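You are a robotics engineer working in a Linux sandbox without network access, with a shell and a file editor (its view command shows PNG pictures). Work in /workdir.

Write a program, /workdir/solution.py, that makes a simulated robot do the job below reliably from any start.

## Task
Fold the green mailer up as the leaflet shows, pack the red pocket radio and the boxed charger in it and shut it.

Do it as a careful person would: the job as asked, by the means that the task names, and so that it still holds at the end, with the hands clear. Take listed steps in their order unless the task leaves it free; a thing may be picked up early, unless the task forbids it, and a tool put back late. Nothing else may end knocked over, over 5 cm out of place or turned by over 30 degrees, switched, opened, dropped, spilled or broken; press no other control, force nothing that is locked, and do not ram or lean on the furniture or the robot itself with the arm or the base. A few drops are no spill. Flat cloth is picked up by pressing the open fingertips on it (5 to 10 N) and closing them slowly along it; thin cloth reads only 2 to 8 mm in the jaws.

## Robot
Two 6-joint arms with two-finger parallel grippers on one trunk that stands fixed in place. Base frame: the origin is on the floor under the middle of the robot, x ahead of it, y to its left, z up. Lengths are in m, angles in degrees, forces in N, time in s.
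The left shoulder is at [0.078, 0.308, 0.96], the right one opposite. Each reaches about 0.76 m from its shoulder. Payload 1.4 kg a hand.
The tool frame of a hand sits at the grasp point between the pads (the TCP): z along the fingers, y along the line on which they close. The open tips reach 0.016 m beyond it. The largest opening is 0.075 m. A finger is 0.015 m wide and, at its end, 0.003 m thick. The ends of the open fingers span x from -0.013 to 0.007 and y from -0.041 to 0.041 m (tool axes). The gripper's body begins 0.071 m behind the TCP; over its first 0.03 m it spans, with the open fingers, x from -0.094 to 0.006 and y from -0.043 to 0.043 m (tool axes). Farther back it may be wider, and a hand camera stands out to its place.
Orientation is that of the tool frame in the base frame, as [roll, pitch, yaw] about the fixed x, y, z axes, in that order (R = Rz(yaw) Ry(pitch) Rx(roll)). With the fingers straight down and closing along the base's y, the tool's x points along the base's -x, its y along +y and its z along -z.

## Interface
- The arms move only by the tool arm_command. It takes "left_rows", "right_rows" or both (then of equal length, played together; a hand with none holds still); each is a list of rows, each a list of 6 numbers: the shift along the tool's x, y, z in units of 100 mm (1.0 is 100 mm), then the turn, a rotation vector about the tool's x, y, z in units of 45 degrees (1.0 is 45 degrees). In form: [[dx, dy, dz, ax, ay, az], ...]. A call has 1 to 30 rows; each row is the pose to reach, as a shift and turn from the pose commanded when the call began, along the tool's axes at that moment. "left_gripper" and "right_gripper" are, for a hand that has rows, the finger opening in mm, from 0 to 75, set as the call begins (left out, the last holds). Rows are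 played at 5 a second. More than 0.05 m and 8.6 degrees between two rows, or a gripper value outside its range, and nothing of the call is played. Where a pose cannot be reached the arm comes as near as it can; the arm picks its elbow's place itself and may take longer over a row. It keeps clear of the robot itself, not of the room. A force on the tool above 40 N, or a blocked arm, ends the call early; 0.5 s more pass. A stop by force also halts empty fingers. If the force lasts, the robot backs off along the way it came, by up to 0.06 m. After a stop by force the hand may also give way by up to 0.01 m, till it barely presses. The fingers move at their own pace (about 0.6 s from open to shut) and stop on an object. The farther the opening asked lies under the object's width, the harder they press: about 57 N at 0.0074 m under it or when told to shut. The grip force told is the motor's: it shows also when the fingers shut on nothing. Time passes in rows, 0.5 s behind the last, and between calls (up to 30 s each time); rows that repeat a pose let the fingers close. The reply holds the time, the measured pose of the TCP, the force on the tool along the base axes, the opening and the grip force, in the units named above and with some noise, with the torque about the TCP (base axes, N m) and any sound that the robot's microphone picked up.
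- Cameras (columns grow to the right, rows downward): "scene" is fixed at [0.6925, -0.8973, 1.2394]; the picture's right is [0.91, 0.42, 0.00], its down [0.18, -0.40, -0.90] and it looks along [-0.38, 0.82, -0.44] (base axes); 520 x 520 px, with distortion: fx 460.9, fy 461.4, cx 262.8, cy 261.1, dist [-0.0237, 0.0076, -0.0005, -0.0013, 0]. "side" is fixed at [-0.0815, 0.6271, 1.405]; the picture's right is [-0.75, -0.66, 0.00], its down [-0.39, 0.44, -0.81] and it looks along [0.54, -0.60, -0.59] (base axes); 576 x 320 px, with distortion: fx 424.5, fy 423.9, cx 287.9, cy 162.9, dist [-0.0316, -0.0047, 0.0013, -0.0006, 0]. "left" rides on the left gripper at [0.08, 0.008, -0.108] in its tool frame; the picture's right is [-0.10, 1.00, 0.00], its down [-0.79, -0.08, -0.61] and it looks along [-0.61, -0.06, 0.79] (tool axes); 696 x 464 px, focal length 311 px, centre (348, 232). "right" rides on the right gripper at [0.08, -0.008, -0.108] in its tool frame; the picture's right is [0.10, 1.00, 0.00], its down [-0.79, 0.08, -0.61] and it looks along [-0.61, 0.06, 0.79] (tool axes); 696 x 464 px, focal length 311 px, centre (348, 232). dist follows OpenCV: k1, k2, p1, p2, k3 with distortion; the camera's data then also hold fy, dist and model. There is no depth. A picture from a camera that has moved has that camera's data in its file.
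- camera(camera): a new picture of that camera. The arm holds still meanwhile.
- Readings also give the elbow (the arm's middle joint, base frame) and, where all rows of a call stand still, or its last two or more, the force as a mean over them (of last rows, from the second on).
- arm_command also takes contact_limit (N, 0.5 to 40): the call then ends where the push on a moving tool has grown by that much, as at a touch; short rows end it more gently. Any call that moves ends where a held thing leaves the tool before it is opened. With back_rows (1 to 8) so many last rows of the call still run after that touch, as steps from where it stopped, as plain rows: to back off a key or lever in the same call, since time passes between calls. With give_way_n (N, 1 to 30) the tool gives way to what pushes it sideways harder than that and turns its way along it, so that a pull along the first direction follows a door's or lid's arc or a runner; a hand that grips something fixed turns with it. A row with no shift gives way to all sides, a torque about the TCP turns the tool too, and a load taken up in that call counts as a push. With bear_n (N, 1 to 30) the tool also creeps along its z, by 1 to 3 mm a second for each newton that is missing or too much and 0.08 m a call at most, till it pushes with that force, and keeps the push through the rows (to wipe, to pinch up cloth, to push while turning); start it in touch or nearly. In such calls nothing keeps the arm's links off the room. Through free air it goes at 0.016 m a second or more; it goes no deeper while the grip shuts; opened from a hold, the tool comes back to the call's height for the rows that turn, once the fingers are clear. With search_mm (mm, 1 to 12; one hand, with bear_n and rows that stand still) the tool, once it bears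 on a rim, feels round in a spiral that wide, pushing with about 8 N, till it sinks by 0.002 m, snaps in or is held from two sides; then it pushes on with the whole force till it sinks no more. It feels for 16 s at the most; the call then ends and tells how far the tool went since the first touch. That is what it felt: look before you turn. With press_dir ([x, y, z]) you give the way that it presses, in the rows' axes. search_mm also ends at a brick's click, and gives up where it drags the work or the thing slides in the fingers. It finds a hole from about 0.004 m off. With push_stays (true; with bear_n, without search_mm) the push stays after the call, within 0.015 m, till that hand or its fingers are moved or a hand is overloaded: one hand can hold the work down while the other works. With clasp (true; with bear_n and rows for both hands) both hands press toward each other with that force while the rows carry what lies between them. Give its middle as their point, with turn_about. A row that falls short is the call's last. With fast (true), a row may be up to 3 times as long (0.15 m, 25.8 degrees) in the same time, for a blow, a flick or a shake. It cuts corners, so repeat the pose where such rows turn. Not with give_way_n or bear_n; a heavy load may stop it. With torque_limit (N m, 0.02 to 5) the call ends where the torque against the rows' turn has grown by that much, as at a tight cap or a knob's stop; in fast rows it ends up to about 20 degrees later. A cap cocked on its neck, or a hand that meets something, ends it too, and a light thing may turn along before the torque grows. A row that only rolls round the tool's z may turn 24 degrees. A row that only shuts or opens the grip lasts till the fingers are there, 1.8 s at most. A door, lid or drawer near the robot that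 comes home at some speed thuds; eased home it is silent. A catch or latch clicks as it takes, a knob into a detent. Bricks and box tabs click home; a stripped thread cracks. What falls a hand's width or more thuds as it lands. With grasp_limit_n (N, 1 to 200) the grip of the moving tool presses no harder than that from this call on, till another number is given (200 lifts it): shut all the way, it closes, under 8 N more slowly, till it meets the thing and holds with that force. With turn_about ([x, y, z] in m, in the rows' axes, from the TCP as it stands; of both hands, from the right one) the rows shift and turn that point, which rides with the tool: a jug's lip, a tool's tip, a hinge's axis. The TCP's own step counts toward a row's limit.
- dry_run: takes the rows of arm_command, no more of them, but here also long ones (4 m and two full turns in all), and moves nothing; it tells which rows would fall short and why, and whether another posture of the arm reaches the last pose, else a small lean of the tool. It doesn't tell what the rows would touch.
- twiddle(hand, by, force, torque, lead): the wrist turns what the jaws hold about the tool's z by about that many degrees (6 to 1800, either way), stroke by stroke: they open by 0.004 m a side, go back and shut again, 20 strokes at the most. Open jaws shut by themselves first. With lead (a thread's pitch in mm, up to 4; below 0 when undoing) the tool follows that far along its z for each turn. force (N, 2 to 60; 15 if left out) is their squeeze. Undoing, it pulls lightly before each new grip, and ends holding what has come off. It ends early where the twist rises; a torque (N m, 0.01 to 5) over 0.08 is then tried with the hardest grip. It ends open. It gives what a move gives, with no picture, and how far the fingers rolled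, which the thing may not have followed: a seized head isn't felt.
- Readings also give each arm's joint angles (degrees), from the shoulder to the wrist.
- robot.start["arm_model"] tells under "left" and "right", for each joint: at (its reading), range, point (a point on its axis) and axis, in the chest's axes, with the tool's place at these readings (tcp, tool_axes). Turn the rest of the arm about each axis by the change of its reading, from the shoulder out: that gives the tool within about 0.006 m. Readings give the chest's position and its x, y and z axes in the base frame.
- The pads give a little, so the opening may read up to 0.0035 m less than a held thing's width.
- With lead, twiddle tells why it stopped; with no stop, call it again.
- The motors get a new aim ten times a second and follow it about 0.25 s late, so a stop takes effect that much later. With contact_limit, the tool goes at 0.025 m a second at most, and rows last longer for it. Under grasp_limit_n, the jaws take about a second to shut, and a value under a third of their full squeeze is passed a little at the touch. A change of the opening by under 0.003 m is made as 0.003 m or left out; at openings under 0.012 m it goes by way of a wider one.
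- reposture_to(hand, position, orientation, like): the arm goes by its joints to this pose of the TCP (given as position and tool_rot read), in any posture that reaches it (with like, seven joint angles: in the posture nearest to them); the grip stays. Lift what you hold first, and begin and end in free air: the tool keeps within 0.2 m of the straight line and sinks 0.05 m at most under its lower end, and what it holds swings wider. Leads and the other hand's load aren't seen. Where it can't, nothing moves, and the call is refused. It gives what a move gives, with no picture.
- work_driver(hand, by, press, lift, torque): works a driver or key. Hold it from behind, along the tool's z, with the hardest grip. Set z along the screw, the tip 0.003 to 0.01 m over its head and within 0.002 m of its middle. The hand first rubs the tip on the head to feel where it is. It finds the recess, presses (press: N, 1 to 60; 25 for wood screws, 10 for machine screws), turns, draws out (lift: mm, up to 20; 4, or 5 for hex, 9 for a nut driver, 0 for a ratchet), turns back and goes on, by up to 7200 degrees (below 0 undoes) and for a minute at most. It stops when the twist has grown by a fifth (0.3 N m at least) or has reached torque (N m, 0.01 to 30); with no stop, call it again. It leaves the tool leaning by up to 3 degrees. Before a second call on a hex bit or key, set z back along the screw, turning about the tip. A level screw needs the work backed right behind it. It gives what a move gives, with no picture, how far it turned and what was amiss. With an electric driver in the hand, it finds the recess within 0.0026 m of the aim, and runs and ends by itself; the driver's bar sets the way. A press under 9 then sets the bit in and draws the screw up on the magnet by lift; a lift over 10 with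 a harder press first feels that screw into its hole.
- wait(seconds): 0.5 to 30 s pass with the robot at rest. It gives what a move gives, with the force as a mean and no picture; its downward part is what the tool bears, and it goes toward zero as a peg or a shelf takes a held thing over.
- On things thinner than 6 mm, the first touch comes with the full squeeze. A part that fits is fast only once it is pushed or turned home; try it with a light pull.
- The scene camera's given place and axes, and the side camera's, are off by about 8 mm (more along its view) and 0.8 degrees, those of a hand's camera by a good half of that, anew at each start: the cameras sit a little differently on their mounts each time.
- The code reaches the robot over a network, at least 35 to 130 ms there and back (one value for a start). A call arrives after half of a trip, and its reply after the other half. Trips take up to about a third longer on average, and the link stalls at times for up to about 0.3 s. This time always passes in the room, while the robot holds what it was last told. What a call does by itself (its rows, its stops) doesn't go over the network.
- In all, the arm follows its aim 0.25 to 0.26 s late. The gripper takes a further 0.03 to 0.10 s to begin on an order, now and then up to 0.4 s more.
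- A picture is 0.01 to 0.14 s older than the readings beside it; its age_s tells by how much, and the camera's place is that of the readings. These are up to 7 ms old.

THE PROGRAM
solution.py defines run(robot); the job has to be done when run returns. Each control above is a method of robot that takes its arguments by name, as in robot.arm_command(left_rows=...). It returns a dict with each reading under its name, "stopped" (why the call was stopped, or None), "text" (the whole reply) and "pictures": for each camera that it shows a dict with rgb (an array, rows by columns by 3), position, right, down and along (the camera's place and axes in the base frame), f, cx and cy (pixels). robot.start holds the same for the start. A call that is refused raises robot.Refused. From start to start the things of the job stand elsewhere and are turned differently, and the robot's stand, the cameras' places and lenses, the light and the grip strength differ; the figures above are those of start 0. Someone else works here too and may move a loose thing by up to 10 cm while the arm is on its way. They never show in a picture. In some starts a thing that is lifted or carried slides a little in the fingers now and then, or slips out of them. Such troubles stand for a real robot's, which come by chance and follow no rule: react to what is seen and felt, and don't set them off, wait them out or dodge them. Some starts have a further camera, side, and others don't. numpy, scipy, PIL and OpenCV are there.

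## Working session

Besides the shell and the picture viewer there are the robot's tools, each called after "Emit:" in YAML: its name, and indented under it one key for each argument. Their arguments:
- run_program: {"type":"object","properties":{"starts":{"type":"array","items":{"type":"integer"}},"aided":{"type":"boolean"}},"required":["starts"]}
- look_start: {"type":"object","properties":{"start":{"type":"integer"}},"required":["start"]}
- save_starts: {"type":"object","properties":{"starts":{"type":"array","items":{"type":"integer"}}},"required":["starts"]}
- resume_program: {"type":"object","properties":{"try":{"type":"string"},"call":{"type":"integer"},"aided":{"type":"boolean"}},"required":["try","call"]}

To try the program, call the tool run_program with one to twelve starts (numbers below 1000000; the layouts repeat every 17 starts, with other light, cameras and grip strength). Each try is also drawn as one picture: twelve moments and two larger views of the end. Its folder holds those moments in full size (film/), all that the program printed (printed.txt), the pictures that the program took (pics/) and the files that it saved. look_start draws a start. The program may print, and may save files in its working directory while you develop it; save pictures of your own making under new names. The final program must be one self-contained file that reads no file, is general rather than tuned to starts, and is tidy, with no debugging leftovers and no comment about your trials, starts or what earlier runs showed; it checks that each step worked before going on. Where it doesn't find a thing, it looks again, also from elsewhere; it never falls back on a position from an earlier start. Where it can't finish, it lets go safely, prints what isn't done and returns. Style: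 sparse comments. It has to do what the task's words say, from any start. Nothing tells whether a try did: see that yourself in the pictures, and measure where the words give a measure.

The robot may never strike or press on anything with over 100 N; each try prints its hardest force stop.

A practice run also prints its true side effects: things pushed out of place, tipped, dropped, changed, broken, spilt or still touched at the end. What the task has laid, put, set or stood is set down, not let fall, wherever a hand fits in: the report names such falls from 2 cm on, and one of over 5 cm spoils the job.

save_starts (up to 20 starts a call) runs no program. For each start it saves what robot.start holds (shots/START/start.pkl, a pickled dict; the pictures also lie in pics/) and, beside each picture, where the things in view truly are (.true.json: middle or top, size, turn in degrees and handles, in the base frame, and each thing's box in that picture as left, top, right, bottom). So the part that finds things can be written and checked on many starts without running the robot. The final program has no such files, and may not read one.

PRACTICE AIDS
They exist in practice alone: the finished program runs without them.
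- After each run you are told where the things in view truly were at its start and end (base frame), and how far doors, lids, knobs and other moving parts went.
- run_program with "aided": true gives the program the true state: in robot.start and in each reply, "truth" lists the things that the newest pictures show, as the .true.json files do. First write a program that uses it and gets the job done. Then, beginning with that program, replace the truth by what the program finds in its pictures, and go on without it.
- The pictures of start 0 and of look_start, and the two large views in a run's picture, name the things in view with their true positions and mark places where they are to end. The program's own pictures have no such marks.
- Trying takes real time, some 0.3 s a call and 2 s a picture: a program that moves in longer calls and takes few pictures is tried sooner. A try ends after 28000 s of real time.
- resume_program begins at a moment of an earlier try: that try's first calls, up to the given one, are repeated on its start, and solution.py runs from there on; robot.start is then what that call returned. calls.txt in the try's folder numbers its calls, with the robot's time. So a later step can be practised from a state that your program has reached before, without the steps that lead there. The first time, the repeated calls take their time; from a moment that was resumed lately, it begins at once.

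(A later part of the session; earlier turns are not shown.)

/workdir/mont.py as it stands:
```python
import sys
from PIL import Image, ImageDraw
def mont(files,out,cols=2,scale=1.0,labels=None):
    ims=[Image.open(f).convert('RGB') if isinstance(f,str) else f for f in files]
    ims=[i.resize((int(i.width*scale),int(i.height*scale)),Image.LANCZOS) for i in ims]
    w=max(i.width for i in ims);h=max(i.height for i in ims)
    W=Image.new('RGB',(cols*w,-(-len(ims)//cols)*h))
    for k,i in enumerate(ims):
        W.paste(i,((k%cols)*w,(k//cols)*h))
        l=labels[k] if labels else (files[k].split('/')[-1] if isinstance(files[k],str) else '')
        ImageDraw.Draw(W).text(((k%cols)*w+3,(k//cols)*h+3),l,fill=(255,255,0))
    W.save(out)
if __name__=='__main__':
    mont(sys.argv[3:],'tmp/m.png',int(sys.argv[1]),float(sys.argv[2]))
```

```bash
cd /workdir; cat src/job.py src/walls.py src/steps.py
```

```text
def bearing_from(hand, point):
    return np.degrees(np.arctan2(point[1] - 0.3 * SIDE[hand], point[0] - 0.06))


def with_tip(R, point, tip=TIP):
    return pose(R, point - R @ tip)


def raised(T, height):
    return pose(p=height * UP) @ T


def pad(opening, side):
    """End of one finger's pad, in tool axes."""
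    return mm(1, side * opening / 2, 16)


class Job:
    def __init__(self, robot):
        self.rig = Rig(robot)
        self.arms = self.rig.arms
        self.mailer = None

    def at(self, R, x, y, z, tip=TIP):
        """Tool pose from axes and a fingertip's place (mm) in the mailer's frame."""
        return self.mailer.place @ with_tip(R, mm(x, y, z), tip)

    def leaning(self, hand, R, point, force, tip=TIP):
        return self.arms[hand].pushing(self.at(R, *point, tip), self.mailer.place[:3, :3] @ force, tip)

    def tip_at(self, hand, tip=TIP):
        return 1000 * apply(inv(self.mailer.place) @ self.arms[hand].true(), tip)

    def pin(self, hand, R, x, y, force=12.0, opening=0, above=90):
        """Hold the card down on the table."""
        self.rig.move({hand: self.at(R, x, y, above)}, {hand: opening})
        self.rig.move({hand: [self.at(R, x, y, 10), self.at(R, x, y, 3), self.at(R, x, y, 0),
                              self.leaning(hand, R, (x, y, CARD), -force * UP)]}, speed=0.02, spin=4, rest=1)

    def unpin(self, hand, height=0.08):
        T = self.arms[hand].true()
        self.rig.move({hand: [T, raised(T, 0.008), raised(T, height)]}, speed=0.02, spin=4)

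    def slide(self, goal, spots, force=6.0):
        """Drag the blank to a goal under two fingertips."""
        middle = pose(p=np.mean(list(spots.values()), 0))
        way = [blend(self.mailer.place @ middle, goal @ middle, s) @ inv(middle) for s in np.linspace(0, 1, 9)]
        down, along, ends = {}, {}, {}
        for hand, spot in spots.items():
            arm, track = self.arms[hand], np.array([apply(P, spot + mm(0, 0, 2)) for P in way])
            toward = bearing_from(hand, track[4])
            poses = [with_tip(slanted(toward, 24, toward + 180), p) for p in track]
            drags = [d / (np.linalg.norm(d) + 0.0005) for d in np.gradient(track, axis=0)]
            down[hand] = [raised(poses[0], h) for h in (0.08, 0.01, 0.002, -0.001)] + [arm.pushing(poses[0], -force * UP)]
            along[hand] = [arm.pushing(T, force * (0.55 * drag - UP)) for T, drag in zip(poses, drags)]
            ends[hand] = track[-1] + 0.005 * drags[-1]
        self.rig.move({hand: path[0] for hand, path in down.items()}, dict.fromkeys(spots, 0))
        self.rig.move({hand: path[1:] for hand, path in down.items()}, speed=0.02, spin=4, rest=1)
        self.rig.move(along, speed=0.02, spin=4, rest=1)
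        short = {hand: np.clip((end - apply(self.arms[hand].true(), TIP)) * (1, 1, 0), -0.025, 0.025) for hand, end in ends.items()}
        self.rig.move({hand: pose(p=short[hand]) @ along[hand][-1] for hand in spots}, speed=0.01, rest=1)
        ends = {hand: self.arms[hand].true() for hand in spots}
        self.rig.move({hand: [T, raised(T, 0.008), raised(T, 0.09)] for hand, T in ends.items()}, speed=0.02, spin=4)
        self.mailer = self.mailer.changed(place=goal)

    def lift_edge(self, hand, arc, reach, R, stages):
        """Swing a flat flap up by the grip of a finger pad on its edge; a stage is an angle, a push inward and one upward."""
        tip, inward = pad(46, np.sign(R[:, 1] @ arc.out(0))), -arc.out(0)
        start, level = arc.point(0, reach + 10) * (1, 1, 0), inward * inward
        for _ in range(4):
            self.rig.move({hand: self.at(R, *(start + 40 * UP), tip)}, {hand: 46})
            self.rig.move({hand: [self.at(R, *(start + 5 * UP), tip), self.leaning(hand, R, start, -1.5 * UP, tip)]}, speed=0.015, rest=1)
            line = start * (1 - level) + self.tip_at(hand, tip)[2] * UP
            for push in (2.0, 3.2, 4.4, 7.2, 10):
                here = line + level * self.tip_at(hand, tip)
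                self.rig.move({hand: self.leaning(hand, R, here + inward, push * inward - 2 * UP, tip)}, speed=0.005, rest=1)
            here = self.tip_at(hand, tip)
            radius = (arc.origin - here) @ inward
            way = [(here + radius * (inward + arc.out(angle)), push * inward + lift * UP) for angle, push, lift in stages]
            if abs(radius - reach) < 7:
                self.rig.move({hand: [self.leaning(hand, R, *step, tip) for step in way]}, speed=0.004, rest=1)
            slip = (self.tip_at(hand, tip) - way[-1][0]) @ inward
            tips(self, f'lift r{radius:.0f} slip{slip:.0f}', hand, tip); peek(self.rig, 'lifted', hand)
            T = self.arms[hand].true()
            self.rig.move({hand: [T, pose(p=self.mailer.place[:3, :3] @ (0.005 * UP - 0.03 * inward)) @ T]})
            if abs(radius - reach) < 7 and slip < 12:
                return
        raise Trouble('a flap could not be lifted')

    def sweep(self, hand, steps, tip=TIP):
        """Lead a fingertip through steps of axes, place and force, making up for its lag."""
        lead = np.zeros(3)
        for R, point, force in steps:
            self.rig.move({hand: self.leaning(hand, R, point + lead, force, tip)}, speed=0.008, rest=1)
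            lead = np.clip(lead + 0.8 * (point - self.tip_at(hand, tip)), -20, 20)
        return lead

    def spot(self, panel, folds, x, y):
        """A point of a folded panel (mm) and the normal of its inner face, in the mailer's frame."""
        T = self.mailer.changed(folds, np.eye(4)).frames()[panel]
        return 1000 * apply(T, mm(x, y, 0)), T[:3, 2]

    def observe(self, doubts=None, hands=HANDS):
        if 'DRY' in globals(): return
        doubts = {name: 3 for name, angle in self.mailer.folds.items() if angle} | (doubts or {})
        self.mailer, n = refine(self.mailer, [self.rig.look(hand) for hand in hands], doubts)
        seen(self, doubts, n)

    def survey_pose(self, hand, target=(0, 0, 20), distance=0.3):
        target = apply(self.mailer.place, mm(*target))
        toward = bearing_from(hand, target)
        return viewing(target, slanted(toward, 12, toward + 180), distance)


def sided(hand, toward, tilt, camera):
    """Tool axes given for the right hand, mirrored for the left."""
    return slanted(toward, tilt, camera) if hand == 'right' else slanted(180 - toward, tilt, 180 - camera)


def other(hand):
    return 'left' if hand == 'right' else 'right'


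class Arc:
    """The swing of a flap about its crease, in the mailer's frame (mm)."""

    def __init__(self, x, y, outward):
        self.origin, self.outward, self.inward = vec(x, y, CARD / 2), outward, outward + 180

    def out(self, angle):
        return np.cos(np.radians(angle)) * heading(self.outward) + np.sin(np.radians(angle)) * UP

    def up(self, angle):
        return self.out(angle + 90)

    def point(self, angle, reach):
        return self.origin + reach * self.out(angle)

    def push(self, R, angle, reach, force=0.0):
        """The step that puts the shut fingertips on the flap's outer face."""
        return R, self.point(angle, reach) - (CARD / 2 + 3) * self.up(angle) * min(1, angle / 30), force * self.up(angle)


class Walls(Job):
    """The front and back walls are folded with the lid to the robot's right: the left hand is at the front, the right at the lid."""
    FRONT, BACK = Arc(20, -51.4, -90), Arc(0, 51.4, 90)

    def under(self, hand, angle, reach, tilt, force=0.0):
        arc = self.FRONT if hand == 'left' else self.BACK
        return self.leaning(hand, *arc.push(slanted(arc.inward, tilt, 0), angle, reach, force))

    def stand_off(self):
        self.rig.move({'left': self.at(slanted(100, 22, 0), 10, -175, 140), 'right': self.at(slanted(-90, 22, 0), 10, 215, 170)},
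                      dict.fromkeys(HANDS, 75))

    def break_creases(self):
        """Bend the blank at the back wall's foot, then at the front wall's, so that fingers fit under both."""
        self.pin('right', slanted(-90, 45, 0), 20, 75, 20)
        self.lift_edge('left', Arc(20, 51.4, -90), 160.8, slanted(90, 5, 0),
                       ((0, 10, 0), (7, 10.1, 0), (15, 10.3, -0.2), (24, 10.1, -1.8), (33, 9.7, -3.3), (42, 9.1, -4.8)))
        self.rig.move({'left': [self.at(slanted(90, 30, 0), 20, -135, 70), self.under('left', 6, 85, 58)]}, {'left': 0})
        self.rig.move({'left': [self.under('left', 4, reach, 58) for reach in (70, 46)]}, speed=0.015)
        self.unpin('right', 0.06)
        self.pin('right', slanted(-90, 30, 0), 20, 5, 20, above=70)
        self.rig.move({'left': [self.under('left', angle, 48, 58, force) for angle, force in ((15, 5), (30, 6), (45, 5))]}, speed=0.008, rest=1)
        self.rig.move({'left': [self.under('left', 20, 48, 58), self.under('left', 15, 80, 58), self.at(slanted(90, 56, 0), 0, -110, 60)]})
        self.unpin('right', 0.10)
        self.mailer = self.mailer.changed({'front': 18, 'back': 17})

    def back_wall(self):
        go = lambda *steps, speed=0.008: self.rig.move({'right': [self.under('right', *step) for step in steps]}, speed=speed, rest=1)
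        self.pin('left', slanted(90, 55, 0), 0, -25, 18, above=45)
        self.rig.move({'right': [self.at(slanted(-90, 30, 0), 0, 275, 140), self.under('right', 8, 245, 58)]}, {'right': 0})
        go((4, 225, 58), (4, 185, 58), speed=0.03)
        go((15, 180, 65, 1), (30, 150, 72, 1.5), (45, 100, 70, 2.5), speed=0.012)
        go((60, 60, 62, 4), (75, 46, 55, 5), (90, 46, 45, 5))
        go((110, 46, 30, 5), (135, 46, 20, 5))
        T = self.arms['left'].true()
        self.rig.move({'left': [T, raised(T, 0.005), self.at(slanted(90, 55, 0), 0, -110, 32), self.at(slanted(90, 50, 0), 0, -200, 50)]})
        for step in ((148, 45, 10, 10), (155, 45, 5, 15), (158, 45, 5, 20)):
            go(step)
        polar(self, 'right', self.BACK); peek(self.rig, 'back', 'left')
        go((145, 46, 10, 5), (120, 46, 25, 2), (90, 46, 45), (60, 60, 50), (50, 150, 35), speed=0.02)
        self.mailer = self.mailer.changed({'back': 80, 'left back ear': -8, 'right back ear': -8})

    def front_wall(self):
        over, R = slanted(180, 22, 0), slanted(90, 57, 0)
        self.rig.move({'right': [self.at(over, 0, 150, 235), self.at(over, -20, -15, 235)]})
        self.pin('right', slanted(240, 10, 0), -22, 10, 20, above=150)
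        self.rig.move({'left': [self.at(slanted(90, 45, 0), 22, -135, 50), self.under('left', 6, 80, 58)]}, {'left': 0})
        self.rig.move({'left': self.under('left', 6, 46, 58)}, speed=0.015)
        self.sweep('left', [self.FRONT.push(R, angle, 48, min(6, angle / 7)) for angle in (20, 35, 50, 65, 80, 95, 110, 122, 134)])
        self.sweep('left', [self.FRONT.push(R, angle, 48, force) for angle, force in ((143, 10), (148, 15), (150, 16))])
        polar(self, 'left', self.FRONT); peek(self.rig, 'front', 'left')
        self.rig.move({'left': [self.under('left', *step) for step in ((135, 46, 52, 3), (100, 46, 55, 1), (60, 55, 50), (55, 120, 40))]}, speed=0.02)
        self.unpin('right', 0.10)
        self.mailer = self.mailer.changed({'front': 80, 'left front ear': -8, 'right front ear': -8})
        self.rig.move({'right': self.at(slanted(180, 15, 0), 40, -40, 110), 'left': self.at(slanted(110, 25, 0), 0, -190, 130)}, dict.fromkeys(HANDS, 75))

    def carry(self, goal):
        """Draw the mailer over the table by its front wall."""
        point, _ = self.spot('front', {}, 50, -79)
        R = turn((1, 0, 0), 90 - self.mailer.folds['front']) @ slanted(180, 18, 0)
        self.rig.move({'right': self.at(R, *(point - 70 * R[:, 2])), 'left': PARKED['left']}, {'right': 30})
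        self.rig.move({'right': self.at(R, *point)}, speed=0.02)
        self.rig.move({}, {'right': 0}, grasp_limit_n=20, rest=4)
        grip = inv(self.mailer.place) @ self.arms['right'].true()
        self.rig.move({'right': [blend(self.mailer.place, goal, t) @ grip for t in np.linspace(0, 1, 7)[1:]]}, spin=5, rest=2)
        place = self.arms['right'].true() @ inv(grip)
        self.mailer = self.mailer.changed(place=on_table(*place[:2, 3], yaw_of(place)))
        self.rig.move({}, {'right': 30}, rest=3, grasp_limit_n=200)
        self.rig.move({'right': self.at(R, *(point - 70 * R[:, 2]))})


def sideways(hand, tilt, lean):
    """Tool axes for a side wall: closing across it, tilted in toward the box and leaning away from the lid."""
    return sided(hand, 180, tilt, 270) @ turn((0, 1, 0), -lean)


class Folding(Walls):
    def ear(self, hand, wall):
        s, name = -SIDE[hand], f'{hand} {wall} ear'
        if wall == 'back':
            way, holds = 1, [(155, 50, 248), (155, 50, 248), (140, 48, 230), (125, 45, 215)]
        else:
            way, holds = -1, [(165, 52, 258), (165, 52, 258), (165, 52, 258), (163, 51, 256)]

        def step(angle, force):
            *hold, y = [np.interp(angle, (0, 35, 90, 140), column) for column in (*zip(*holds), (60, 64, 70, 64))]
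            point, normal = self.spot(name, {name: angle}, s * 127, way * y)
            return sided(hand, *hold), point - 6 * normal, force * normal

        aside = pose(p=self.mailer.place[:3, :3] @ mm(s * 55, -15 * way, 45))
        first = self.leaning(hand, *step(-45, 0))
        self.rig.move({hand: [raised(aside @ first, 0.04), aside @ first, first]}, {hand: 0})
        self.sweep(hand, [step(*a) for a in ((0, 2), (20, 3), (40, 2.5), (65, 2), (90, 2), (115, 2), (140, 2))])
        self.rig.move({hand: self.leaning(hand, *step(160, 1.5))}, speed=0.008, rest=1)
        peek(self.rig, name, other(hand))
        self.mailer = self.mailer.changed({name: 85})
        back = [self.leaning(hand, *step(angle, 0)) for angle in (140, 115, 90, 60)]
        self.rig.move({hand: back + [aside @ back[-1]]}, speed=0.02)

    def press_up(self, hand, wall):
        """Stand a wall up again that has been leant back."""
        s = -SIDE[hand]
        arc = Arc(s * 82, 51.4, 90) if wall == 'back' else Arc(s * 65, -51.4, -90)
        R = sided(hand, 182, 60, 272) if wall == 'back' else sided(hand, 135, 34, 325)
        aside = pose(p=self.mailer.place[:3, :3] @ mm(s * 90, 0, 20))
        first = self.leaning(hand, *arc.push(R, 42, 42))
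        self.rig.move({hand: [aside @ first, first]}, {hand: 0})
        self.rig.move({hand: [self.leaning(hand, *arc.push(R, a, 38, f)) for a, f in ((70, 1), (92, 4))]}, speed=0.008, rest=2)
        peek(self.rig, wall + ' pressed', other(hand))
        self.rig.move({hand: [first, aside @ first]}, speed=0.02)

    def side(self, hand):
        s, outward = -SIDE[hand], 90 + 90 * SIDE[hand]
        self.lift_edge(hand, Arc(s * 154.5, -22, outward), 59.5, sideways(hand, 7, 5),
                       ((0, 10, 0), (8, 10, 1.3), (16, 10, 1.5), (24, 9, 1.5), (34, 7.5, 1), (48, 6, 0)))
        self.crease_top(hand)
        self.rig.move({hand: self.survey_pose(hand, (s * 110, -20, 20), 0.28)})
        self.observe({f'{hand} outer': 6, f'{hand} top': 8, f'{hand} inner': 4}, [hand])
        save(self, hand + '2')

    def crease_top(self, hand):
        """Clamp the inner wall and the strip beside it, and fold the outer wall's top crease over the fingertips."""
        s = -SIDE[hand]
        arc = Arc(s * 93.2, -30, 90 + 90 * SIDE[hand])
        R = sideways(hand, 57, 15)
        lower = pad(40, -np.sign(R[2, 1]))
        self.rig.move({hand: [self.at(R, s * 232, -30, z, lower) for z in (40, 4)]}, {hand: 40})
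        self.rig.move({hand: [self.at(R, s * x, -30, z, lower) for x, z in ((185, 4), (160, 12))]}, speed=0.012)
        self.sweep(hand, [(R, arc.point(a, 59) - 1.5 * arc.up(a), 2 * arc.up(a)) for a in (22, 30)], lower)
        for opening in (24, 10):
            self.rig.move({hand: self.leaning(hand, R, arc.point(30, 59) - 1.5 * arc.up(30), 2 * arc.up(30), pad(opening, np.sign(lower[1])))},
                          {hand: opening}, speed=0.004)
        self.sweep(hand, [(R, arc.point(31, 59), 1.5 * arc.up(31))] * 2)
        self.rig.move({}, {hand: 0}, rest=5, grasp_limit_n=40)
        polar(self, hand, arc); peek(self.rig, 'clamped', hand)

        def held(outer, wall, force):
            R = sideways(hand, 90 - wall, 15)
            return self.leaning(hand, R, arc.point(outer, 58) + 2.5 * arc.out((outer + wall) / 2 + 45), force * arc.up(outer))

        self.stand_by(other(hand))
        self.rig.move({hand: [held(*p) for p in ((28, 50, -1), (22, 70, -2.5), (13, 96, -3), (5, 121, -3.5))]}, speed=0.008, spin=5, rest=2)
        peek(self.rig, 'top', hand)
        self.rig.move({hand: [held(8, 100, -1), held(12, 75, 0)]}, speed=0.008, spin=5)
        self.pin_base(other(hand))
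        self.rig.move({hand: [held(*p) for p in ((25, 80, 2.5), (45, 90, 3.5), (62, 102, 4.5))]}, speed=0.008, spin=5, rest=2)
        peek(self.rig, 'outer', hand)
        self.rig.move({hand: [held(50, 97, 1), held(38, 90, 0)]}, speed=0.008, spin=5)
        self.mailer = self.mailer.changed({f'{hand} outer': 30, f'{hand} top': 53})
        self.rig.move({}, {hand: 30}, rest=2)
        self.rig.move({hand: held(38, 90, 0) @ pose(p=mm(0, 0, -80))})

    def hold_walls(self, hand):
        """Draw the front and back walls upright by the two ears on this hand's side, and keep them so."""
        s, edge, R = -SIDE[hand], mm(-28, 0, -8), sided(hand, 174, 46, 174)
        self.rig.move({hand: [self.at(R, s * 125, -12, 120, edge)]}, {hand: 50})
        self.rig.move({hand: [self.at(R, s * 98, -3, 68, edge)]}, {hand: 73})
        point = vec(s * 98, -1, 57)
        point = point + self.sweep(hand, [(R, point + 6 * UP, np.zeros(3))] * 2, edge)
        for opening, force in ((73, 4), (73, 9), (73, 13), (63, 13), (52, 13)):
            self.rig.move({hand: self.leaning(hand, R, point, -force * UP, edge)}, {hand: opening}, speed=0.01, rest=2)
            twist = rotvec((inv(self.mailer.place) @ self.arms[hand].true())[:3, :3] @ R.T)[0]
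            R = turn((1, 0, 0), np.degrees(twist)) @ R
            tips(self, f'drawn {np.degrees(twist):.1f}', hand, edge)
        peek(self.rig, 'drawn', hand)

    def roll(self, hand):
        """With one finger behind the outer wall, roll the inner wall over the ears with the other and pinch it home."""
        s, lead, clicks = -SIDE[hand], np.zeros(3), self.rig.clicks

        def jaws(tilt, lean, opening, x, z, push=0.0, down=0.0):
            R = sideways(hand, tilt, lean)
            point, tip = vec(s * (x + max(0, -tilt) * (58 - z) / 57), -12, z), pad(opening, np.sign(s * R[0, 1]))
            return point, tip, self.leaning(hand, R, point + lead, vec(-s * push, 0, -down), tip)

        def go(steps, opening, force, rest=2):
            for _ in range(3):
                if self.rig.move({hand: [jaws(*step)[2] for step in steps]}, {hand: opening}, speed=0.008, spin=3, rest=rest, grasp_limit_n=force):
                    return
                steps = steps[-1:]

        self.rig.move({hand: [jaws(30, 10, 48, 235, 90)[2], jaws(55, 10, 48, 222, 24)[2]]}, {hand: 48})
        for step in ((55, 12, 48, 165, 24, 1), (54, 14, 48, 134, 26, 2), (43, 18, 48, 110, 30, 3, 1), (28, 22, 48, 94.5, 26, 3, 3.5),
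                     (19, 24, 40, 94.5, 23, 2, 3.5), (8, 26, 33, 94.5, 19, 1, 3)):
            go([step], step[2], 30)
            point, tip, _ = jaws(*step)
            lead = np.clip(lead + 0.6 * (point - self.tip_at(hand, tip)), -6, 6)
        for opening in (30, 17, 30, 17):
            go([(-8 if opening > 20 else -2, 26, opening, 94.5, 18, 0, 1.5)], opening, 30)
            closing = [(tilt, 26, width, 94.5, 19) for tilt, width in ((-8, 22), (-5, 18), (-2, 13), (1, 9.5)) if width < opening]
            for force in (15, 22, 32):
                go(closing, 0, force, 5); tab(self, hand, f'pinch {force}')
                closing = closing[-1:]
                if self.rig.width(hand) < 12:
                    go([(-2, 26, 9.5, 94.5, 12, 0, 4)], 0, force, 5); tab(self, hand, 'slid')
                    go([(0, 26, 9, 94.5, 12)], 9, force, 6); tab(self, hand, 'eased')
                    break
            if self.rig.clicks > clicks:
                break
        self.mailer = self.mailer.changed({f'{hand} {part}': 90 for part in ('outer', 'top', 'inner', 'front ear', 'back ear')})
        self.rig.move({hand: self.at(sideways(hand, 0, 26), s * 90, -12, 14)}, {hand: 36}, rest=1, grasp_limit_n=200)
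        self.rig.move({hand: [self.at(sideways(hand, 0, lean), s * 90, -14, z) for lean, z in ((26, 20), (16, 82))]}, speed=0.02)

    def seat(self, hand):
        """Lay the side of the shut fingers on the rolled wall's top and press."""
        s, R = -SIDE[hand], sideways(hand, 68, 10)
        flank = mm(-8, -9 * np.sign(R[2, 1]), -4)
        self.rig.move({hand: [self.at(sideways(hand, 30, 10), s * 110, -14, 100), self.at(R, s * 88, -12, 75, flank)]}, {hand: 0}, grasp_limit_n=200)
        self.rig.move({hand: [self.leaning(hand, R, vec(s * 88, -12, 60), -f * UP, flank) for f in (1, 14)]}, speed=0.012, spin=4, rest=1)
        rub = [self.leaning(hand, R, vec(s * 88, -12, 60), vec(f, 0, -17), flank) for f in (0, 4, -4, 4, -4, 4, -4, 0)]
        self.rig.move({hand: rub}, speed=0.012, spin=4, rest=3)
        tips(self, 'seat', hand, flank); peek(self.rig, 'seat', hand)

    def pin_base(self, hand):
        self.pin(hand, sided(other(hand), 52, 27, 280), -SIDE[hand] * 33, -12, 20, above=80)

    def stand_by(self, hand):
        self.unpin(hand, max(0.01, 0.08 - self.tip_at(hand)[2] / 1000))
        self.rig.move({hand: self.at(sided(other(hand), 40, 33, 280), -SIDE[hand] * 70, -20, 90)})
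```

```bash
cd /workdir; cat src/shut.py src/devx.py src/x13.py src/x10.py t16.py t18.py
```

```text
def upright(hand, tilt):
    """Tool axes that close across the lid, tilted in from this hand's side, the camera outermost."""
    return sided(hand, 180, tilt, 0)


class Shutting(Folding):
    def stow(self, hand, size, level, depth):
        """Set the held thing down in the box, its underside at a level; the hand leans away from the lid."""
        s, R = -SIDE[hand], turn((1, 0, 0), 11) @ upright(hand, 0)
        spot = vec(-s * 10, 9, level + size[2] - depth + size[1] * 0.095)
        over = lambda height: spot - height * R[:, 2]
        self.rig.move({hand: [self.at(R, s * 210, -45, 105), self.at(R, -s * 10, -35, 105)]})
        lead = self.sweep(hand, [(R, over(height), np.zeros(3)) for height in (65, 50, 25, 8, -1)])
        tips(self, 'down', hand); peek(self.rig, 'down', hand)
        self.rig.move({}, {hand: size[1] + 5}, rest=2)
        tips(self, 'open', hand); peek(self.rig, 'open', hand)
        self.rig.move({hand: [self.at(R, *(over(height) + lead * (1, 1, 0))) for height in (12, 30, 70)]}, speed=0.008)
        self.rig.move({hand: [self.at(R, 0, -35, 100), self.at(R, s * 180, -45, 110)]})

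    def retire(self, *hands):
        self.rig.move({hand: self.at(sided(hand, 130, 20, 310), -SIDE[hand] * 290, -60, 150) for hand in hands})

    def tuck_grip(self, hand, lid, tuck, down=0.0):
        frame = self.mailer.changed({'back': 90, 'lid': lid, 'tuck': tuck}, np.eye(4)).frames()['tuck']
        R = frame[:3, :3] @ turn((1, 0, 0), -90) @ upright(hand, 20)
        return self.leaning(hand, R, 1000 * apply(frame, mm(-SIDE[hand] * 5, 224, 0)), -down * UP)

    def hold_tuck(self, hand):
        T = self.tuck_grip(hand, 0, 0)
        over = T @ pose(p=mm(0, 0, -55))
        front = pose(p=self.mailer.place[:3, :3] @ mm(-SIDE[hand] * 20, -70, 0)) @ over
        self.rig.move({hand: [front, over]}, {hand: 50}, grasp_limit_n=200)
        self.rig.move({hand: T}, speed=0.012, rest=1)
        self.rig.move({}, {hand: 0}, rest=5, grasp_limit_n=40)
        self.rig.move({hand: self.tuck_grip(hand, -4, 4, 7)}, speed=0.008, rest=1)
        tips(self, 'tuck held', hand); peek(self.rig, 'held', other(hand))

    def leave_tuck(self, hand, tuck):
        T = self.tuck_grip(hand, 0, tuck)
        self.rig.move({hand: T}, speed=0.01, spin=5, rest=1)
        self.rig.move({}, {hand: 30}, rest=2, grasp_limit_n=200)
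        over = T @ pose(p=mm(0, 0, -55))
        self.rig.move({hand: [over, pose(p=self.mailer.place[:3, :3] @ mm(-SIDE[hand] * 50, -60 * (tuck < 30), 0)) @ over]}, speed=0.02)

    def wing(self, hand):
        s, name = -SIDE[hand], f'{hand} wing'

        def step(angle, force):
            hold = [np.interp(angle, (0, 60, 110, 165), column) for column in ((175, 165, 140, 120), (55, 55, 55, 55), (265, 255, 230, 210))]
            point, normal = self.spot(name, {'back': 90, 'lid': -4, name: angle}, s * 119, 166)
            return sided(hand, *hold), point - 7 * normal, force * normal

        aside = pose(p=self.mailer.place[:3, :3] @ mm(s * 50, -10, 10))
        first = self.leaning(hand, *step(-25, 0))
        self.rig.move({hand: [pose(p=self.mailer.place[:3, :3] @ mm(0, -90, 0)) @ aside @ first, aside @ first, first]}, {hand: 0})
        self.sweep(hand, [step(*a) for a in ((0, 2), (20, 4), (40, 3.5), (65, 3), (90, 3), (115, 3), (140, 3.8), (160, 4.5), (169, 5), (171, 5))])
        tips(self, 'wing', hand); peek(self.rig, name, hand)
        self.mailer = self.mailer.changed({name: 89})
        back = [self.leaning(hand, *step(angle, 0)) for angle in (140, 115, 90, 65)]
        self.rig.move({hand: back + [pose(p=self.mailer.place[:3, :3] @ mm(s * 60, -50, 10)) @ back[-1]]}, speed=0.02)

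    def fold_tuck(self, hand):
        self.rig.move({hand: [self.tuck_grip(hand, -5, angle, 5) for angle in range(12, 83, 10)]}, speed=0.008, spin=4, rest=2)
        tips(self, 'tuck', hand); peek(self.rig, 'tuck', 'scene')
        self.rig.move({hand: [self.tuck_grip(hand, -5, angle, 3) for angle in (70, 55)]}, speed=0.008, spin=4)
        self.mailer = self.mailer.changed({'tuck': 42})
        self.leave_tuck(hand, 40)

    def shut(self, front, rear):
        """One hand bends the tuck in and leads it behind the front wall while the other lowers the lid."""
        def on_lid(lid, force):
            point, normal = self.spot('lid', {'back': 89, 'lid': lid}, -SIDE[rear] * 12, 109.3 + np.interp(lid, (10, 40), (56, 38)))
            return sided(rear, 178, 52, 268), point - np.interp(lid, (0, 90), (7, 4)) * normal, force * normal

        def on_tuck(lid, tuck, force, reach=41):
            point, normal = self.spot('tuck', {'back': 90, 'lid': lid, 'tuck': tuck}, -SIDE[front] * 4, 209.3 + reach)
            return sided(front, 135, np.interp(lid, (0, 40), (60, 43)), 45), point - 5.5 * normal, force * normal

        R = sided(front, 135, 71, 45)
        flank = mm(-4, -8 * np.sign(R[2, 1]), -2)
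        rim = lambda tuck: self.spot('tuck', {'back': 90, 'tuck': tuck}, -SIDE[front] * 16, 260.3)[0] + 1.5 * UP
        self.rig.move({front: [self.at(R, *(rim(40) + shift), flank) for shift in (vec(-SIDE[front] * 90, -50, 25), 25 * UP, 3 * UP)]}, {front: 0})
        self.sweep(front, [(R, rim(tuck), -force * UP) for tuck, force in ((52, 2), (68, 3), (84, 4))], flank)
        tips(self, 'flank', front); peek(self.rig, 'flank', 'scene')
        lead = {front: self.sweep(front, [on_tuck(0, tuck, 5.3) for tuck in (90, 99, 108, 114)])}
        first = self.leaning(rear, *on_lid(-8, 0))
        aside = pose(p=self.mailer.place[:3, :3] @ mm(-SIDE[rear] * 120, 0, 0))
        self.rig.move({rear: [aside @ first, first]}, {rear: 0})
        tips(self, 'bent', front); print(on_tuck(0, 114, 0)[1], lead); peek(self.rig, 'bent', 'scene')
        lead[rear] = np.zeros(3)
        for lid, tuck, reach, press in ((5, 114, 41, 2), (17, 114, 41, 4.3), (29, 114, 41, 5.3), (39, 114, 41, 6), (47, 114, 41, 6.5), (54, 114, 41, 6.5),
                                        (60, 114, 40, 7), (66, 111, 31, 8), (73, 106, 19, 8.5)):
            steps = {front: on_tuck(lid, tuck, 5.3, reach), rear: on_lid(lid, press)}
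            self.rig.move({hand: self.leaning(hand, R, point + lead[hand], force) for hand, (R, point, force) in steps.items()}, speed=0.008, rest=1)
            for hand, gain in ((front, 0.7 * (lid < 60)), (rear, 0.3)):
                lead[hand] = np.clip(lead[hand] + gain * (steps[hand][1] - self.tip_at(hand)), -12, 12)
            lid > 50 and peek(self.rig, 'lower', front)
        R, point, _ = steps[front]
        self.rig.move({front: [self.at(R, *(point + (0, -16, 4))), self.at(sided(front, 140, 35, 40), -SIDE[front] * 110, -70, 110)]}, speed=0.015)
        peek(self.rig, 'away', front)
        self.unpin(rear, 0.04)
        peek(self.rig, 'let go', front)
        self.retire(front)
        R = sided(rear, 160, 30, 340)
        self.rig.move({rear: [self.at(R, 0, -34, 105), self.at(R, 0, -34, 62), self.leaning(rear, R, (0, -34, 60), -7 * UP)]}, speed=0.012, rest=3)
        tips(self, 'home', rear); peek(self.rig, 'home')
        self.unpin(rear)
        peek(self.rig, 'free')


# ---------------- development only
import os, pickle, time, sys, types
def pickles():
    if __name__ != '__main__':
        m = types.ModuleType(__name__); m.__dict__.update(globals()); sys.modules[__name__] = m
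np.set_printoptions(suppress=True, precision=1, linewidth=200)
class Spy:
    def __init__(s, robot):
        pickles(); s.r = robot; s.start = robot.start; s.Refused = robot.Refused; s.n = 0; s.truth = {}; s.log = []; s.note(robot.start); s.fresh = []
    def note(s, r):
        s.fresh = r.get('truth') or []
        for t in s.fresh: s.truth[t['name'].replace('green mailer ', '')] = t
    def __getattr__(s, name):
        if name.startswith('__'): raise AttributeError(name)
        f = getattr(s.r, name)
        def call(**kw):
            r = f(**kw); s.n += 1
            if name == 'camera': s.note(r)
            if r.get('stopped'): print(f'  #{s.n} STOP', r['stopped'][:100])
            for l in r['text'].split('\n'):
                if any(w in l for w in ('sound', 'hear', 'short', 'near', 'click', 'micro')): print(f'  #{s.n}', l[:150])
            return r
        return call
def show(rig, tag=''):
    o = []
    for t in rig.robot.fresh:
        n = t['name']
        if n == 'green mailer': o.append(f"M{t['centre']} y{t['yaw']} t{t['tilt']}")
        elif 'moves' in t and abs(t['now']) > 0.6 and not (getattr(rig, 'brief', 0) and any(w in n for w in (' ear', 'wall'))): o.append(''.join(w[0] for w in n.split()[2:]) + (n.split()[2][1] if len(n.split()) == 3 else '') + f"={t['now']:.0f}")
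    print(f'  #{rig.robot.n}', tag, ' '.join(o))
def peek(rig, tag='', cam='scene'):
    v = rig.look(cam); show(rig, tag); t = [t for t in rig.robot.fresh if t['name'] == 'green mailer']; job = globals().get('JOB')
    if t and job and getattr(rig, 'watch', True) and np.hypot(*(t[0]['centre'][:2] - job.mailer.place[:2, 3])) > 0.007: print('MOVED'); raise SystemExit
    return v
def save(job, name):
    spy = job.rig.robot; job.rig.robot = None; rep = job.rig.reply; job.rig.reply = {k: v for k, v in rep.items() if k != 'pictures'}
    pickle.dump((job, spy.n), open(f'ck_{name}.pkl', 'wb')); job.rig.robot = spy
    print(f'CK {name} call {spy.n}')
def load(robot, path):
    pickles()
    job, n = pickle.load(open('/workdir/runs/' + path, 'rb')); job.rig.robot = Spy(robot); job.rig.robot.n = n; globals()['JOB'] = job
    return job
BALLS = np.array([(0, 0, 8, 8), (-8, 0, -20, 19), (-18, 0, -45, 27), (-55, 0, -58, 27), (-20, 0, -86, 43), (-68, 0, -86, 43), (-44, 0, -130, 36), (-44, 0, -170, 38), (-44, 0, -210, 38), (45, 0, -110, 22), (88, 0, -117, 29)]) / 1000
def cloud(w):
    P = []
    for z in np.arange(-71, -4, 6.):
        x0 = np.interp(z, [-71, -60, 16], [-90, -80, -5]); t = np.interp(z, [-60, -20, 0, 16], [26, 10, 5.5, 3])
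        for s in (1, -1):
            P += [(x, s * (w / 2 + y), z) for x in np.linspace(x0, 7, 5) for y in (0, t)]
    P += [(x, y, z) for x in np.linspace(-94, 6, 7) for y in np.linspace(-43, 43, 6) for z in (-71, -86, -101)]
    P += [(-44 + 32 * np.cos(a), 32 * np.sin(a), z) for a in np.arange(0, 6.2, .7) for z in np.arange(-110, -200, -15)]
    P += [(x, y, z) for x in (20, 40) for y in (-15, 15) for z in (-100, -125)]
    P += [(x, y, z) for x in (62, 85, 106) for y in (-24, 0, 24) for z in (-96, -118, -140)]
    return np.array(P) / 1000
def _cyl(c, a, r, t0, t1):
    a = vec(*a); u = unit(np.cross(a, (0.3, 0.5, 0.8))); v = np.cross(a, u)
    return [vec(*c) + t * a + k * r * (np.cos(b) * u + np.sin(b) * v) for t in np.linspace(t0, t1, max(2, int((t1 - t0) / 14))) for b in np.arange(0, 6.2, .45) for k in ((1, .5) if t in (t0, t1) else (1,))]
L4 = np.array(_cyl((399, 0, 324), (0, 0, 1), 33, 30, 88) + _cyl((325, 0, 324), (0, 1, 0), 34, -38, 38) + _cyl((365, 0, 324), (0, 1, 0), 22, -38, 38)) / 1000
L3 = np.array(_cyl((325, 0, 324), unit((-245, 0, -60)), 32, 20, 250)) / 1000
def body(h, T, w):
    """points of the hand and wrist, for a commanded or true tool pose"""
    q = inverse(h, T); P = [apply(T, cloud(w))]
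    if q is not None:
        F = np.eye(4); o = vec(0, 0.3 * SIDE[h], 0.96)
        for j, ((p, a), d) in enumerate(zip(joint_lines(h)[:4], q - HOME)):
            F = F @ about(p, a, d)
            if j == 2: P.append(apply(F, L3 + o))
        P.append(apply(F, L4 + o))
    return np.vstack(P)
def card_gap(m, pts):
    out = {}
    for n, T in m.frames().items():
        q = apply(inv(T), pts); near = np.abs(q[:, 2]) < 0.03; c = (CORNERS[n][:, :2] * 1000).astype(np.float32)
        d = [np.hypot(max(0, -cv2.pointPolygonTest(c, (float(p[0] * 1000), float(p[1] * 1000)), True)), p[2] * 1000) for p in q[near]]
        if d: out[n] = min(d) - 1.35
    return out
LEAFLET = [0.528, 0.13]
def leaflet_gap(P, foot=None):
    x0, y0 = foot or LEAFLET; z = P[:, 2] - TABLE
    front = (x0 - P[:, 0]) * 0.808 + z * 0.589
    return 1000 * np.linalg.norm(np.maximum(np.c_[front, y0 - P[:, 1], z - 0.27], 0), axis=1).min()
class Fake:
    """offline stand-in that goes where it is told, and reports tight spots"""
    Refused = RuntimeError
    def __init__(s, job):
        s.job = job; s.start = job.rig.reply; s.T = {h: job.arms[h].sent for h in HANDS}; s.n = 0; s.fresh = []; s.truth = {}
    def reply(s):
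        r = dict(s.start); r['stopped'] = None
        for h in HANDS:
            r[h + '_position'] = s.T[h][:3, 3]; r[h + '_tool_rot'] = Rot.from_matrix(s.T[h][:3, :3]).as_euler('xyz', degrees=True); r[h + '_grip_width'] = s.job.arms[h].opening / 1000
        return r
    def arm_command(s, **kw):
        s.n += 1; B = dict(s.T); worst = {}
        def low(k, v, lim):
            if v < lim: worst[k] = min(worst.get(k, 1e9), round(float(v)))
        for i in range(len(kw.get('left_rows') or kw['right_rows'])):
            true = {}
            for h in HANDS:
                a = s.job.arms[h]
                if h + '_rows' in kw:
                    r = np.array(kw[h + '_rows'][i]); T = B[h] @ pose(Rot.from_rotvec(np.radians(45 * r[3:])).as_matrix(), r[:3] / 10)
                    d, g = gap(s.T[h], T); k = 3 if kw.get('fast') else 1
                    if d > 0.05 * k or g > 8.6 * k: print('ROW TOO LONG', s.n, h, d, g)
                    s.__dict__.setdefault('rec', []).append((s.n, h, T, a.opening, s.job.mailer.changed()))
                    s.T[h] = T; low(h[0] + 'joint', margin(h, T), 4)
                T = a.true(s.T[h]); tip = apply(T, TIP)[2] - TABLE
                if tip < 0: T = raised(T, -tip)
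                true[h] = T; P = body(h, T, a.opening)
                if h + '_rows' in kw:
                    if tip > -0.004: low(h[0] + 'table', (P[P[:, 2] > -1][120:, 2].min() - TABLE) * 1000, 8)
                    Q = body(h, s.T[h], a.opening); m = (Q[:, 2] > .83) & (Q[:, 2] < .94)
                    if m.any(): low(h[0] + 'beam', (Q[m, 0].min() - .13) * 1000, 20)
                    low(h[0] + 'leaflet', leaflet_gap(P), 25)
                    if getattr(s, 'card', 0) and tip > -0.004:
                        for n, v in card_gap(s.job.mailer, P).items(): low(h[0] + ':' + n, v, 4)
            from scipy.spatial import cKDTree
            cl, cr = (body(h, s.T[h], s.job.arms[h].opening) for h in HANDS)
            dd, ii = cKDTree(cl).query(cr); j = dd.argmin()
            if dd[j] * 1000 < min(20, worst.get('hands', 99)): worst['where'] = (i, (apply(inv(s.T['left']), cl[ii[j]]) * 1000).round().tolist(), (apply(inv(s.T['right']), cr[j]) * 1000).round().tolist())
            low('hands', dd[j] * 1000, 20)
        if worst: print(f'  #{s.n}', worst)
        return s.reply()
    def wait(s, **kw): s.n += 1; return s.reply()
def offline(job):
    job.rig.robot = Fake(job); job.rig.look = lambda c: None
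    return job
def tips(job, tag='', hand=None, tip=None):
    for h in ([hand] if hand else HANDS):
        t = TIP if tip is None else tip; a = job.arms[h]; Mi = inv(job.mailer.place); r = job.rig.reply
        p = job.tip_at(h, t); w = 1000 * apply(Mi @ a.true(a.wanted), t)
        print(f'  #{job.rig.robot.n} {tag} {h[0]}', p, 'lag', w - p, 'F', Mi[:3, :3] @ np.array(r.get(h + '_mean force', r[h + '_force'])), 'w', round(r[h + '_grip_width'] * 1000))
def begin(robot, count=5):
    job = Job(Spy(robot))
    for h in HANDS: job.rig.settle(h)
    job.rig.move(PARKED)
    place, share = find_blank([View(robot.start['pictures'][c], c) for c in ('scene', 'left', 'right')])
    job.cal = Calibration(job.rig); job.mailer = Mailer(job.cal.survey(place, count))
    print('blank', job.mailer.place[:2, 3] * 1000, round(yaw_of(job.mailer.place), 1), 'rms', np.sqrt(np.mean(job.cal.fit.fun[40:] ** 2)).round(2))
    return job
def cheat(job):
    t = job.rig.robot.truth['green mailer']; job.mailer = Mailer(on_table(*t['centre'][:2], t['yaw']))
def polar(job, hand, arc):
    p = job.tip_at(hand) - arc.origin; u = p @ arc.out(0)
    tips(job, f'r{np.hypot(u, p[2]):.0f} a{np.degrees(np.arctan2(p[2], u)):.0f}', hand)
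LONG = {'front': 'front wall', 'back': 'back wall', 'tuck': 'tuck flap'}
def truth_name(c):
    return LONG.get(c) or c.replace('outer', 'outer wall').replace('inner', 'inner wall').replace('top', 'wall top').replace('wing', 'lid wing')
def seen(job, creases, n):
    tr = getattr(job.rig.robot, 'truth', {}); t = tr.get('green mailer')
    print(f'  #{job.rig.robot.n} SEEN', job.mailer.place[:2, 3] * 1000, round(yaw_of(job.mailer.place), 1), 'n', n, 'true', t and (t['centre'][:2], t['yaw']),
          *[f"{''.join(w[0] for w in c.split())}={job.mailer.folds[c]:.0f}/{tr.get(truth_name(c), {}).get('now', -99):.0f}" for c in creases])
_play = Rig.play
def _strict(self, rows, grips, options):
    ok = _play(self, rows, grips, options)
    if not ok and 'contact_limit' not in options and 'grasp_limit_n' not in options and not getattr(self, 'lenient', False):
        peek(self, 'ABORT'); raise SystemExit
    return ok
Rig.play = _strict
def tab(job, hand, tag=''):
    job.rig.look(hand); t = job.rig.robot.truth; a = [t[truth_name(f'{hand} {p}')]['now'] for p in ('outer', 'top', 'inner')]; c = np.radians(np.cumsum(a)); L = vec(58.1, 6.8, 58.9)
    print(f'  #{job.rig.robot.n} {tag}', a, f'tab X{93.2 + L @ np.cos(c):.2f} z{1.35 + L @ np.sin(c):.2f} w{job.rig.width(hand):.1f} f{job.rig.reply[hand + "_finger_force"]}', job.tip_at(hand))
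OVERVIEW = (((0.22, 0.42, 0.95), 3, 0), ((0.30, 0.46, 1.02), 20, 5), ((0.37, 0.32, 1.04), 36, 0), ((0.34, 0.14, 1.03), 24, -8))
def run(robot):
    job = Job(Spy(robot)); rig = job.rig; rig.lenient = True; t0 = time.time()
    for h in HANDS: rig.settle(h)
    rig.move(PARKED); views = []
    for (x, y, z), tilt, toward in OVERVIEW:
        rig.move({h: pose(slanted(SIDE[h] * toward, tilt, 180 + SIDE[h] * toward), (x, SIDE[h] * y, z)) for h in HANDS}, rest=2)
        views += [rig.look(h) for h in HANDS]
    rig.move(PARKED)
    place, share = find_blank(views + [rig.look('scene')])
    job.cal = Calibration(rig); job.mailer = Mailer(job.cal.survey(place, 5))
    for v in views: rig.locate(v)
    t = rig.robot.truth['green mailer']
    print('blank', 1000 * (job.mailer.place[:2, 3] - t['centre'][:2]), round(yaw_of(job.mailer.place) - t['yaw'], 1), 'rms', np.sqrt(np.mean(job.cal.fit.fun[40:] ** 2)).round(2), len(job.cal.views), round(time.time() - t0))
    job.views = views; job.cal.rig = None; job.truth = rig.robot.truth; save(job, 'seen')
def run(robot):
    job = load(robot, '059_start13/ck_box.pkl'); rig = job.rig; job.__class__ = Shutting; rig.watch = False
    level = CARD
    job.retire(*HANDS)
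    for hand, (x, y, yaw), size in (('right', (0.375, -0.462, -123), (98, 56, 18)), ('left', (0.438, 0.331, -108), (75, 48, 17))):
        R = max((slanted(0, 0, yaw + d) for d in (0, 180)), key=lambda R: job.arms[hand].slack(with_tip(R, vec(x, y, TABLE))))
        at = lambda z: with_tip(R, vec(x, y, TABLE + z / 1000))
        rig.move({hand: [at(100), at(40)]}, rest=1)
        rig.move({hand: at(size[2] - 11)}, speed=0.01, rest=2)
        print('grasp', 1000 * (apply(job.arms[hand].true(), TIP) - (x, y, TABLE)))
        rig.move({}, {hand: 0}, rest=6, grasp_limit_n=12); print('w', rig.width(hand), rig.reply[hand + '_finger_force'])
        rig.move({hand: at(100)}, speed=0.015)
        job.stow(hand, size, level, 11); level += size[2]
        peek(rig, 'stowed', hand)
        if 'DRY' not in globals(): print([(t['name'], t['centre'], t['yaw'], t['tilt']) for t in rig.robot.fresh if 'radio' in t['name'] or 'charger' in t['name']])
        job.retire(hand)
    rig.move({h: job.survey_pose(h, (-SIDE[h] * 60, -20, 40)) for h in HANDS}, {'left': 75, 'right': 75}); job.observe()
    save(job, 'packed')
    job.retire(*HANDS); job.hold_tuck('right'); job.wing('left'); job.leave_tuck('right', 0); job.retire('right')
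    job.hold_tuck('left'); job.wing('right'); job.fold_tuck('left')
    rig.move({h: job.survey_pose(h, (-SIDE[h] * 80, -30, 60)) for h in HANDS}, {'left': 75, 'right': 75}); job.observe({'left wing': 6, 'right wing': 6, 'tuck': 8, 'lid': 6})
    peek(rig, 'ready'); save(job, 'ready')
    job.retire(*HANDS); job.shut('left', 'right'); job.retire(*HANDS); peek(rig, 'end')
from lib import *
S=(17,23,24,29,31,21)
J={s:unp(f'runs/065_start{s}/ck_seen.pkl')[0] for s in S}
if __name__=='__main__':
    ims=[cv2.resize(v.rgb,None,fx=.55,fy=.55,interpolation=cv2.INTER_AREA) for s in (24,21) for v in J[s].views]
    Image.fromarray(np.vstack([np.hstack(ims[i:i+4]) for i in range(0,16,4)])).save('tmp/m.png')
from t16 import *
cv2.setNumThreads(1)
for s,j in J.items():
    V=j.views+j.cal.views; tb=Table(V,j.mailer)
    off=j.mailer.place[:2,3]-j.truth['green mailer']['centre'][:2]
    for it,n in zip(job_items(),('red pocket radio','boxed charger')):
        t0=time.time(); ok=it.find(V,(tb.near+0.25,(tb.left+tb.right)/2),0.65); t=j.truth[n]; t1=time.time()
        err=lambda: ((1000*(it.place[:2,3]-off-t['centre'][:2])).round().tolist(),round(wrap(yaw_of(it.place)-t['yaw'])))
        print(s,it.name,np.round(it.scores,2),ok and err(),round(t1-t0,1))
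        o=[]
        for v in V:
            if v.camera!=('right' if it.name=='radio' else 'left'): continue
            it.place=None; ok=it.find([v],np.array(t['centre'][:2])+0.03,0.14); e=ok and err()
            o.append(f'{it.scores[1]:.2f}'+('' if not ok else '+' if np.hypot(*e[0])<7 and abs(e[1])<6 else f'!{np.hypot(*e[0]):.0f}/{e[1]}'))
        print('     ',*o)
```

```bash
cd /workdir; cat lib.py reh.py t19.py; python3 t19.py; ls runs | tail -8
```

```text
import glob,json,pickle,sys,time,os
from PIL import Image
from mont import mont
for f in ('kin','card','arm','see','scene','calib','job','walls','steps','shut','devx'): exec(open(f'/workdir/src/{f}.py').read())
np.set_printoptions(suppress=True,precision=2,linewidth=200)
def readpic(f):
    p=json.load(open(f[:-4]+'.json')); p['rgb']=np.array(Image.open(f).convert('RGB')); return p
def draw(v,mailer=None,edges=None):
    im=v.rgb.copy()
    if mailer is not None:
        for n,T in v.faces(mailer).items():
            pts=clipped(apply(T,CORNERS[n]),v.pose)
            if len(pts)>2: cv2.polylines(im,[np.round(v.project(pts)*8).astype(np.int32)],True,(255,0,255),1,cv2.LINE_AA,3)
    if edges is not None:
        for u in edges.uv: cv2.circle(im,(int(u[0]+.5),int(u[1]+.5)),1,(255,255,0),-1)
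    return Image.fromarray(im)
class U(pickle.Unpickler):
    def find_class(s,m,n): return globals()[n] if m=='<run_path>' else super().find_class(m,n)
def unp(f): return U(open(f,'rb')).load()
# offline rehearsal of the nominal sequence; records true tool poses in the mailer's frame
import sys,pickle
for f in ('kin','card','arm','see','scene','calib','job','walls','steps','shut','devx'): exec(open(f'/workdir/src/{f}.py').read())
def peek(*a,**k): pass
tips=save=polar=tab=peek; DRY=True
_push,_true,TAB=Arm.pushing,Arm.true,{}
key=lambda T: tuple((T[:3,3]*1e5).round())
def pushing(s,T,f,p=TIP):
    A=_push(s,T,f,p); TAB[key(s.reading_for(A))]=T; return A
if os.environ.get('FF'):
    Arm.pushing=pushing
    Arm.true=lambda s,read=None: TAB[key(s.wanted)] if read is None and key(s.wanted) in TAB else _true(s,read)
else:
    Arm.pushing=lambda s,T,f,p=None: T; Arm.true=lambda s,read=None: _true(s,s.wanted if read is None else read); Arm.ahead_of_friction=lambda s,a,b: b
class R0:
    start=pickle.load(open('/workdir/shots/13/start.pkl','rb'))
def fresh():
    job=Shutting(R0); offline(job); job.rig.robot.card=0; job.mailer=Mailer(on_table(0.38,-0.02,180)); job.rig.move(PARKED); return job
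def mark(job,tag): MARKS.append((len(job.rig.robot.rec),tag)); print(f'#{job.rig.robot.n}',tag)
MARKS=[]
if __name__=='__main__':
    job=fresh(); rig=job.rig; Fake.wait
    LEAFLET[:]=[2,2]
    survey=lambda x=80: rig.move({h: job.survey_pose(h, (-SIDE[h] * x, -20, 30)) for h in HANDS}, {'left': 75, 'right': 75})
    mark(job,'off'); job.stand_off(); mark(job,'break'); job.break_creases(); mark(job,'off'); job.stand_off(); mark(job,'back'); job.back_wall(); mark(job,'off'); job.stand_off(); mark(job,'front'); job.front_wall()
    mark(job,'carry'); job.carry(on_table(0.38,-0.03,-90)); mark(job,'survey'); survey()
    for hand in HANDS:
        mark(job,'retire'); job.retire(*HANDS); mark(job,'pin'); job.pin_base(other(hand)); mark(job,'ears '+hand); job.ear(hand,'back'); job.ear(hand,'front')
        if hand=='left': job.unpin(other(hand),0.1)
    mark(job,'press'); job.press_up('right','front'); job.press_up('right','back'); job.stand_by('left'); mark(job,'survey'); survey(); job.retire(*HANDS)
    mark(job,'side left'); job.pin_base('right'); job.side('left'); job.stand_by('right'); mark(job,'survey'); survey()
    mark(job,'roll left'); job.hold_walls('right'); job.rig.clicks=0; job.roll('left'); job.unpin('right', 0.05); rig.move({'right': job.at(slanted(174, 40, 174), 130, -30, 120)}); job.seat('left'); job.stand_by('left'); job.pin_base('left')
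    mark(job,'side right'); job.side('right'); job.stand_by('left'); mark(job,'roll right'); job.seat('left'); job.roll('right'); job.seat('right'); job.stand_by('left'); job.stand_by('right')
    mark(job,'stow'); job.retire(*HANDS); job.stow('right',(98,56,18),CARD,11); job.retire('right'); job.stow('left',(75,48,17),21,11); job.retire(*HANDS)
    mark(job,'wing left'); job.hold_tuck('right'); job.wing('left'); job.leave_tuck('right', 0); job.retire('right')
    mark(job,'wing right'); job.hold_tuck('left'); job.wing('right'); job.fold_tuck('left'); job.retire(*HANDS)
    mark(job,'shut'); job.shut('left','right'); job.retire(*HANDS); mark(job,'end')
    rec=[(n,h,inv(m.place)@T,w) for n,h,T,w,m in rig.robot.rec]
    pickle.dump((rec,MARKS),open('tmp/reh%s.pkl'%os.environ.get('FF',''),'wb'))
from t16 import *
rows=[]
for s,j in J.items():
    V=j.views+j.cal.views; off=j.mailer.place[:2,3]-j.truth['green mailer']['centre'][:2]; row=[]
    for it,n in ((Item('radio',(98,56,18),'red'),'red pocket radio'),(Item('charger',(75,48,17),'blue'),'boxed charger')):
        t=j.truth[n]; P=on_table(*(t['centre'][:2]+off),t['yaw'])
        g=np.stack(np.meshgrid(np.arange(-80,80),np.arange(-60,60),[it.size[2]]),-1)[:,:,0]/1000
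        good=it.facing(V,P[:3,3],5)
        for v in good: row.append(np.stack([v.sample(v.rgb[...,k],v.project(apply(P,g))) for k in range(3)],-1))
        row+=[row[-1]*0]*(5-len(good))
    rows.append(np.hstack(row))
Image.fromarray(np.vstack(rows).astype(np.uint8)).save('tmp/m.png')
063_start13
064_start13
065_start17
065_start21
065_start23
065_start24
065_start29
065_start31Traceback (most recent call last):
  File "/workdir/t19.py", line 5, in <module>
    for it,n in ((Item('radio',(98,56,18),'red'),'red pocket radio'),(Item('charger',(75,48,17),'blue'),'boxed charger')):
                  ~~~~^^^^^^^^^^^^^^^^^^^^^^^^^^
  File "<string>", line 90, in __init__
ValueError: not enough values to unpack (expected 5, got 1)
```

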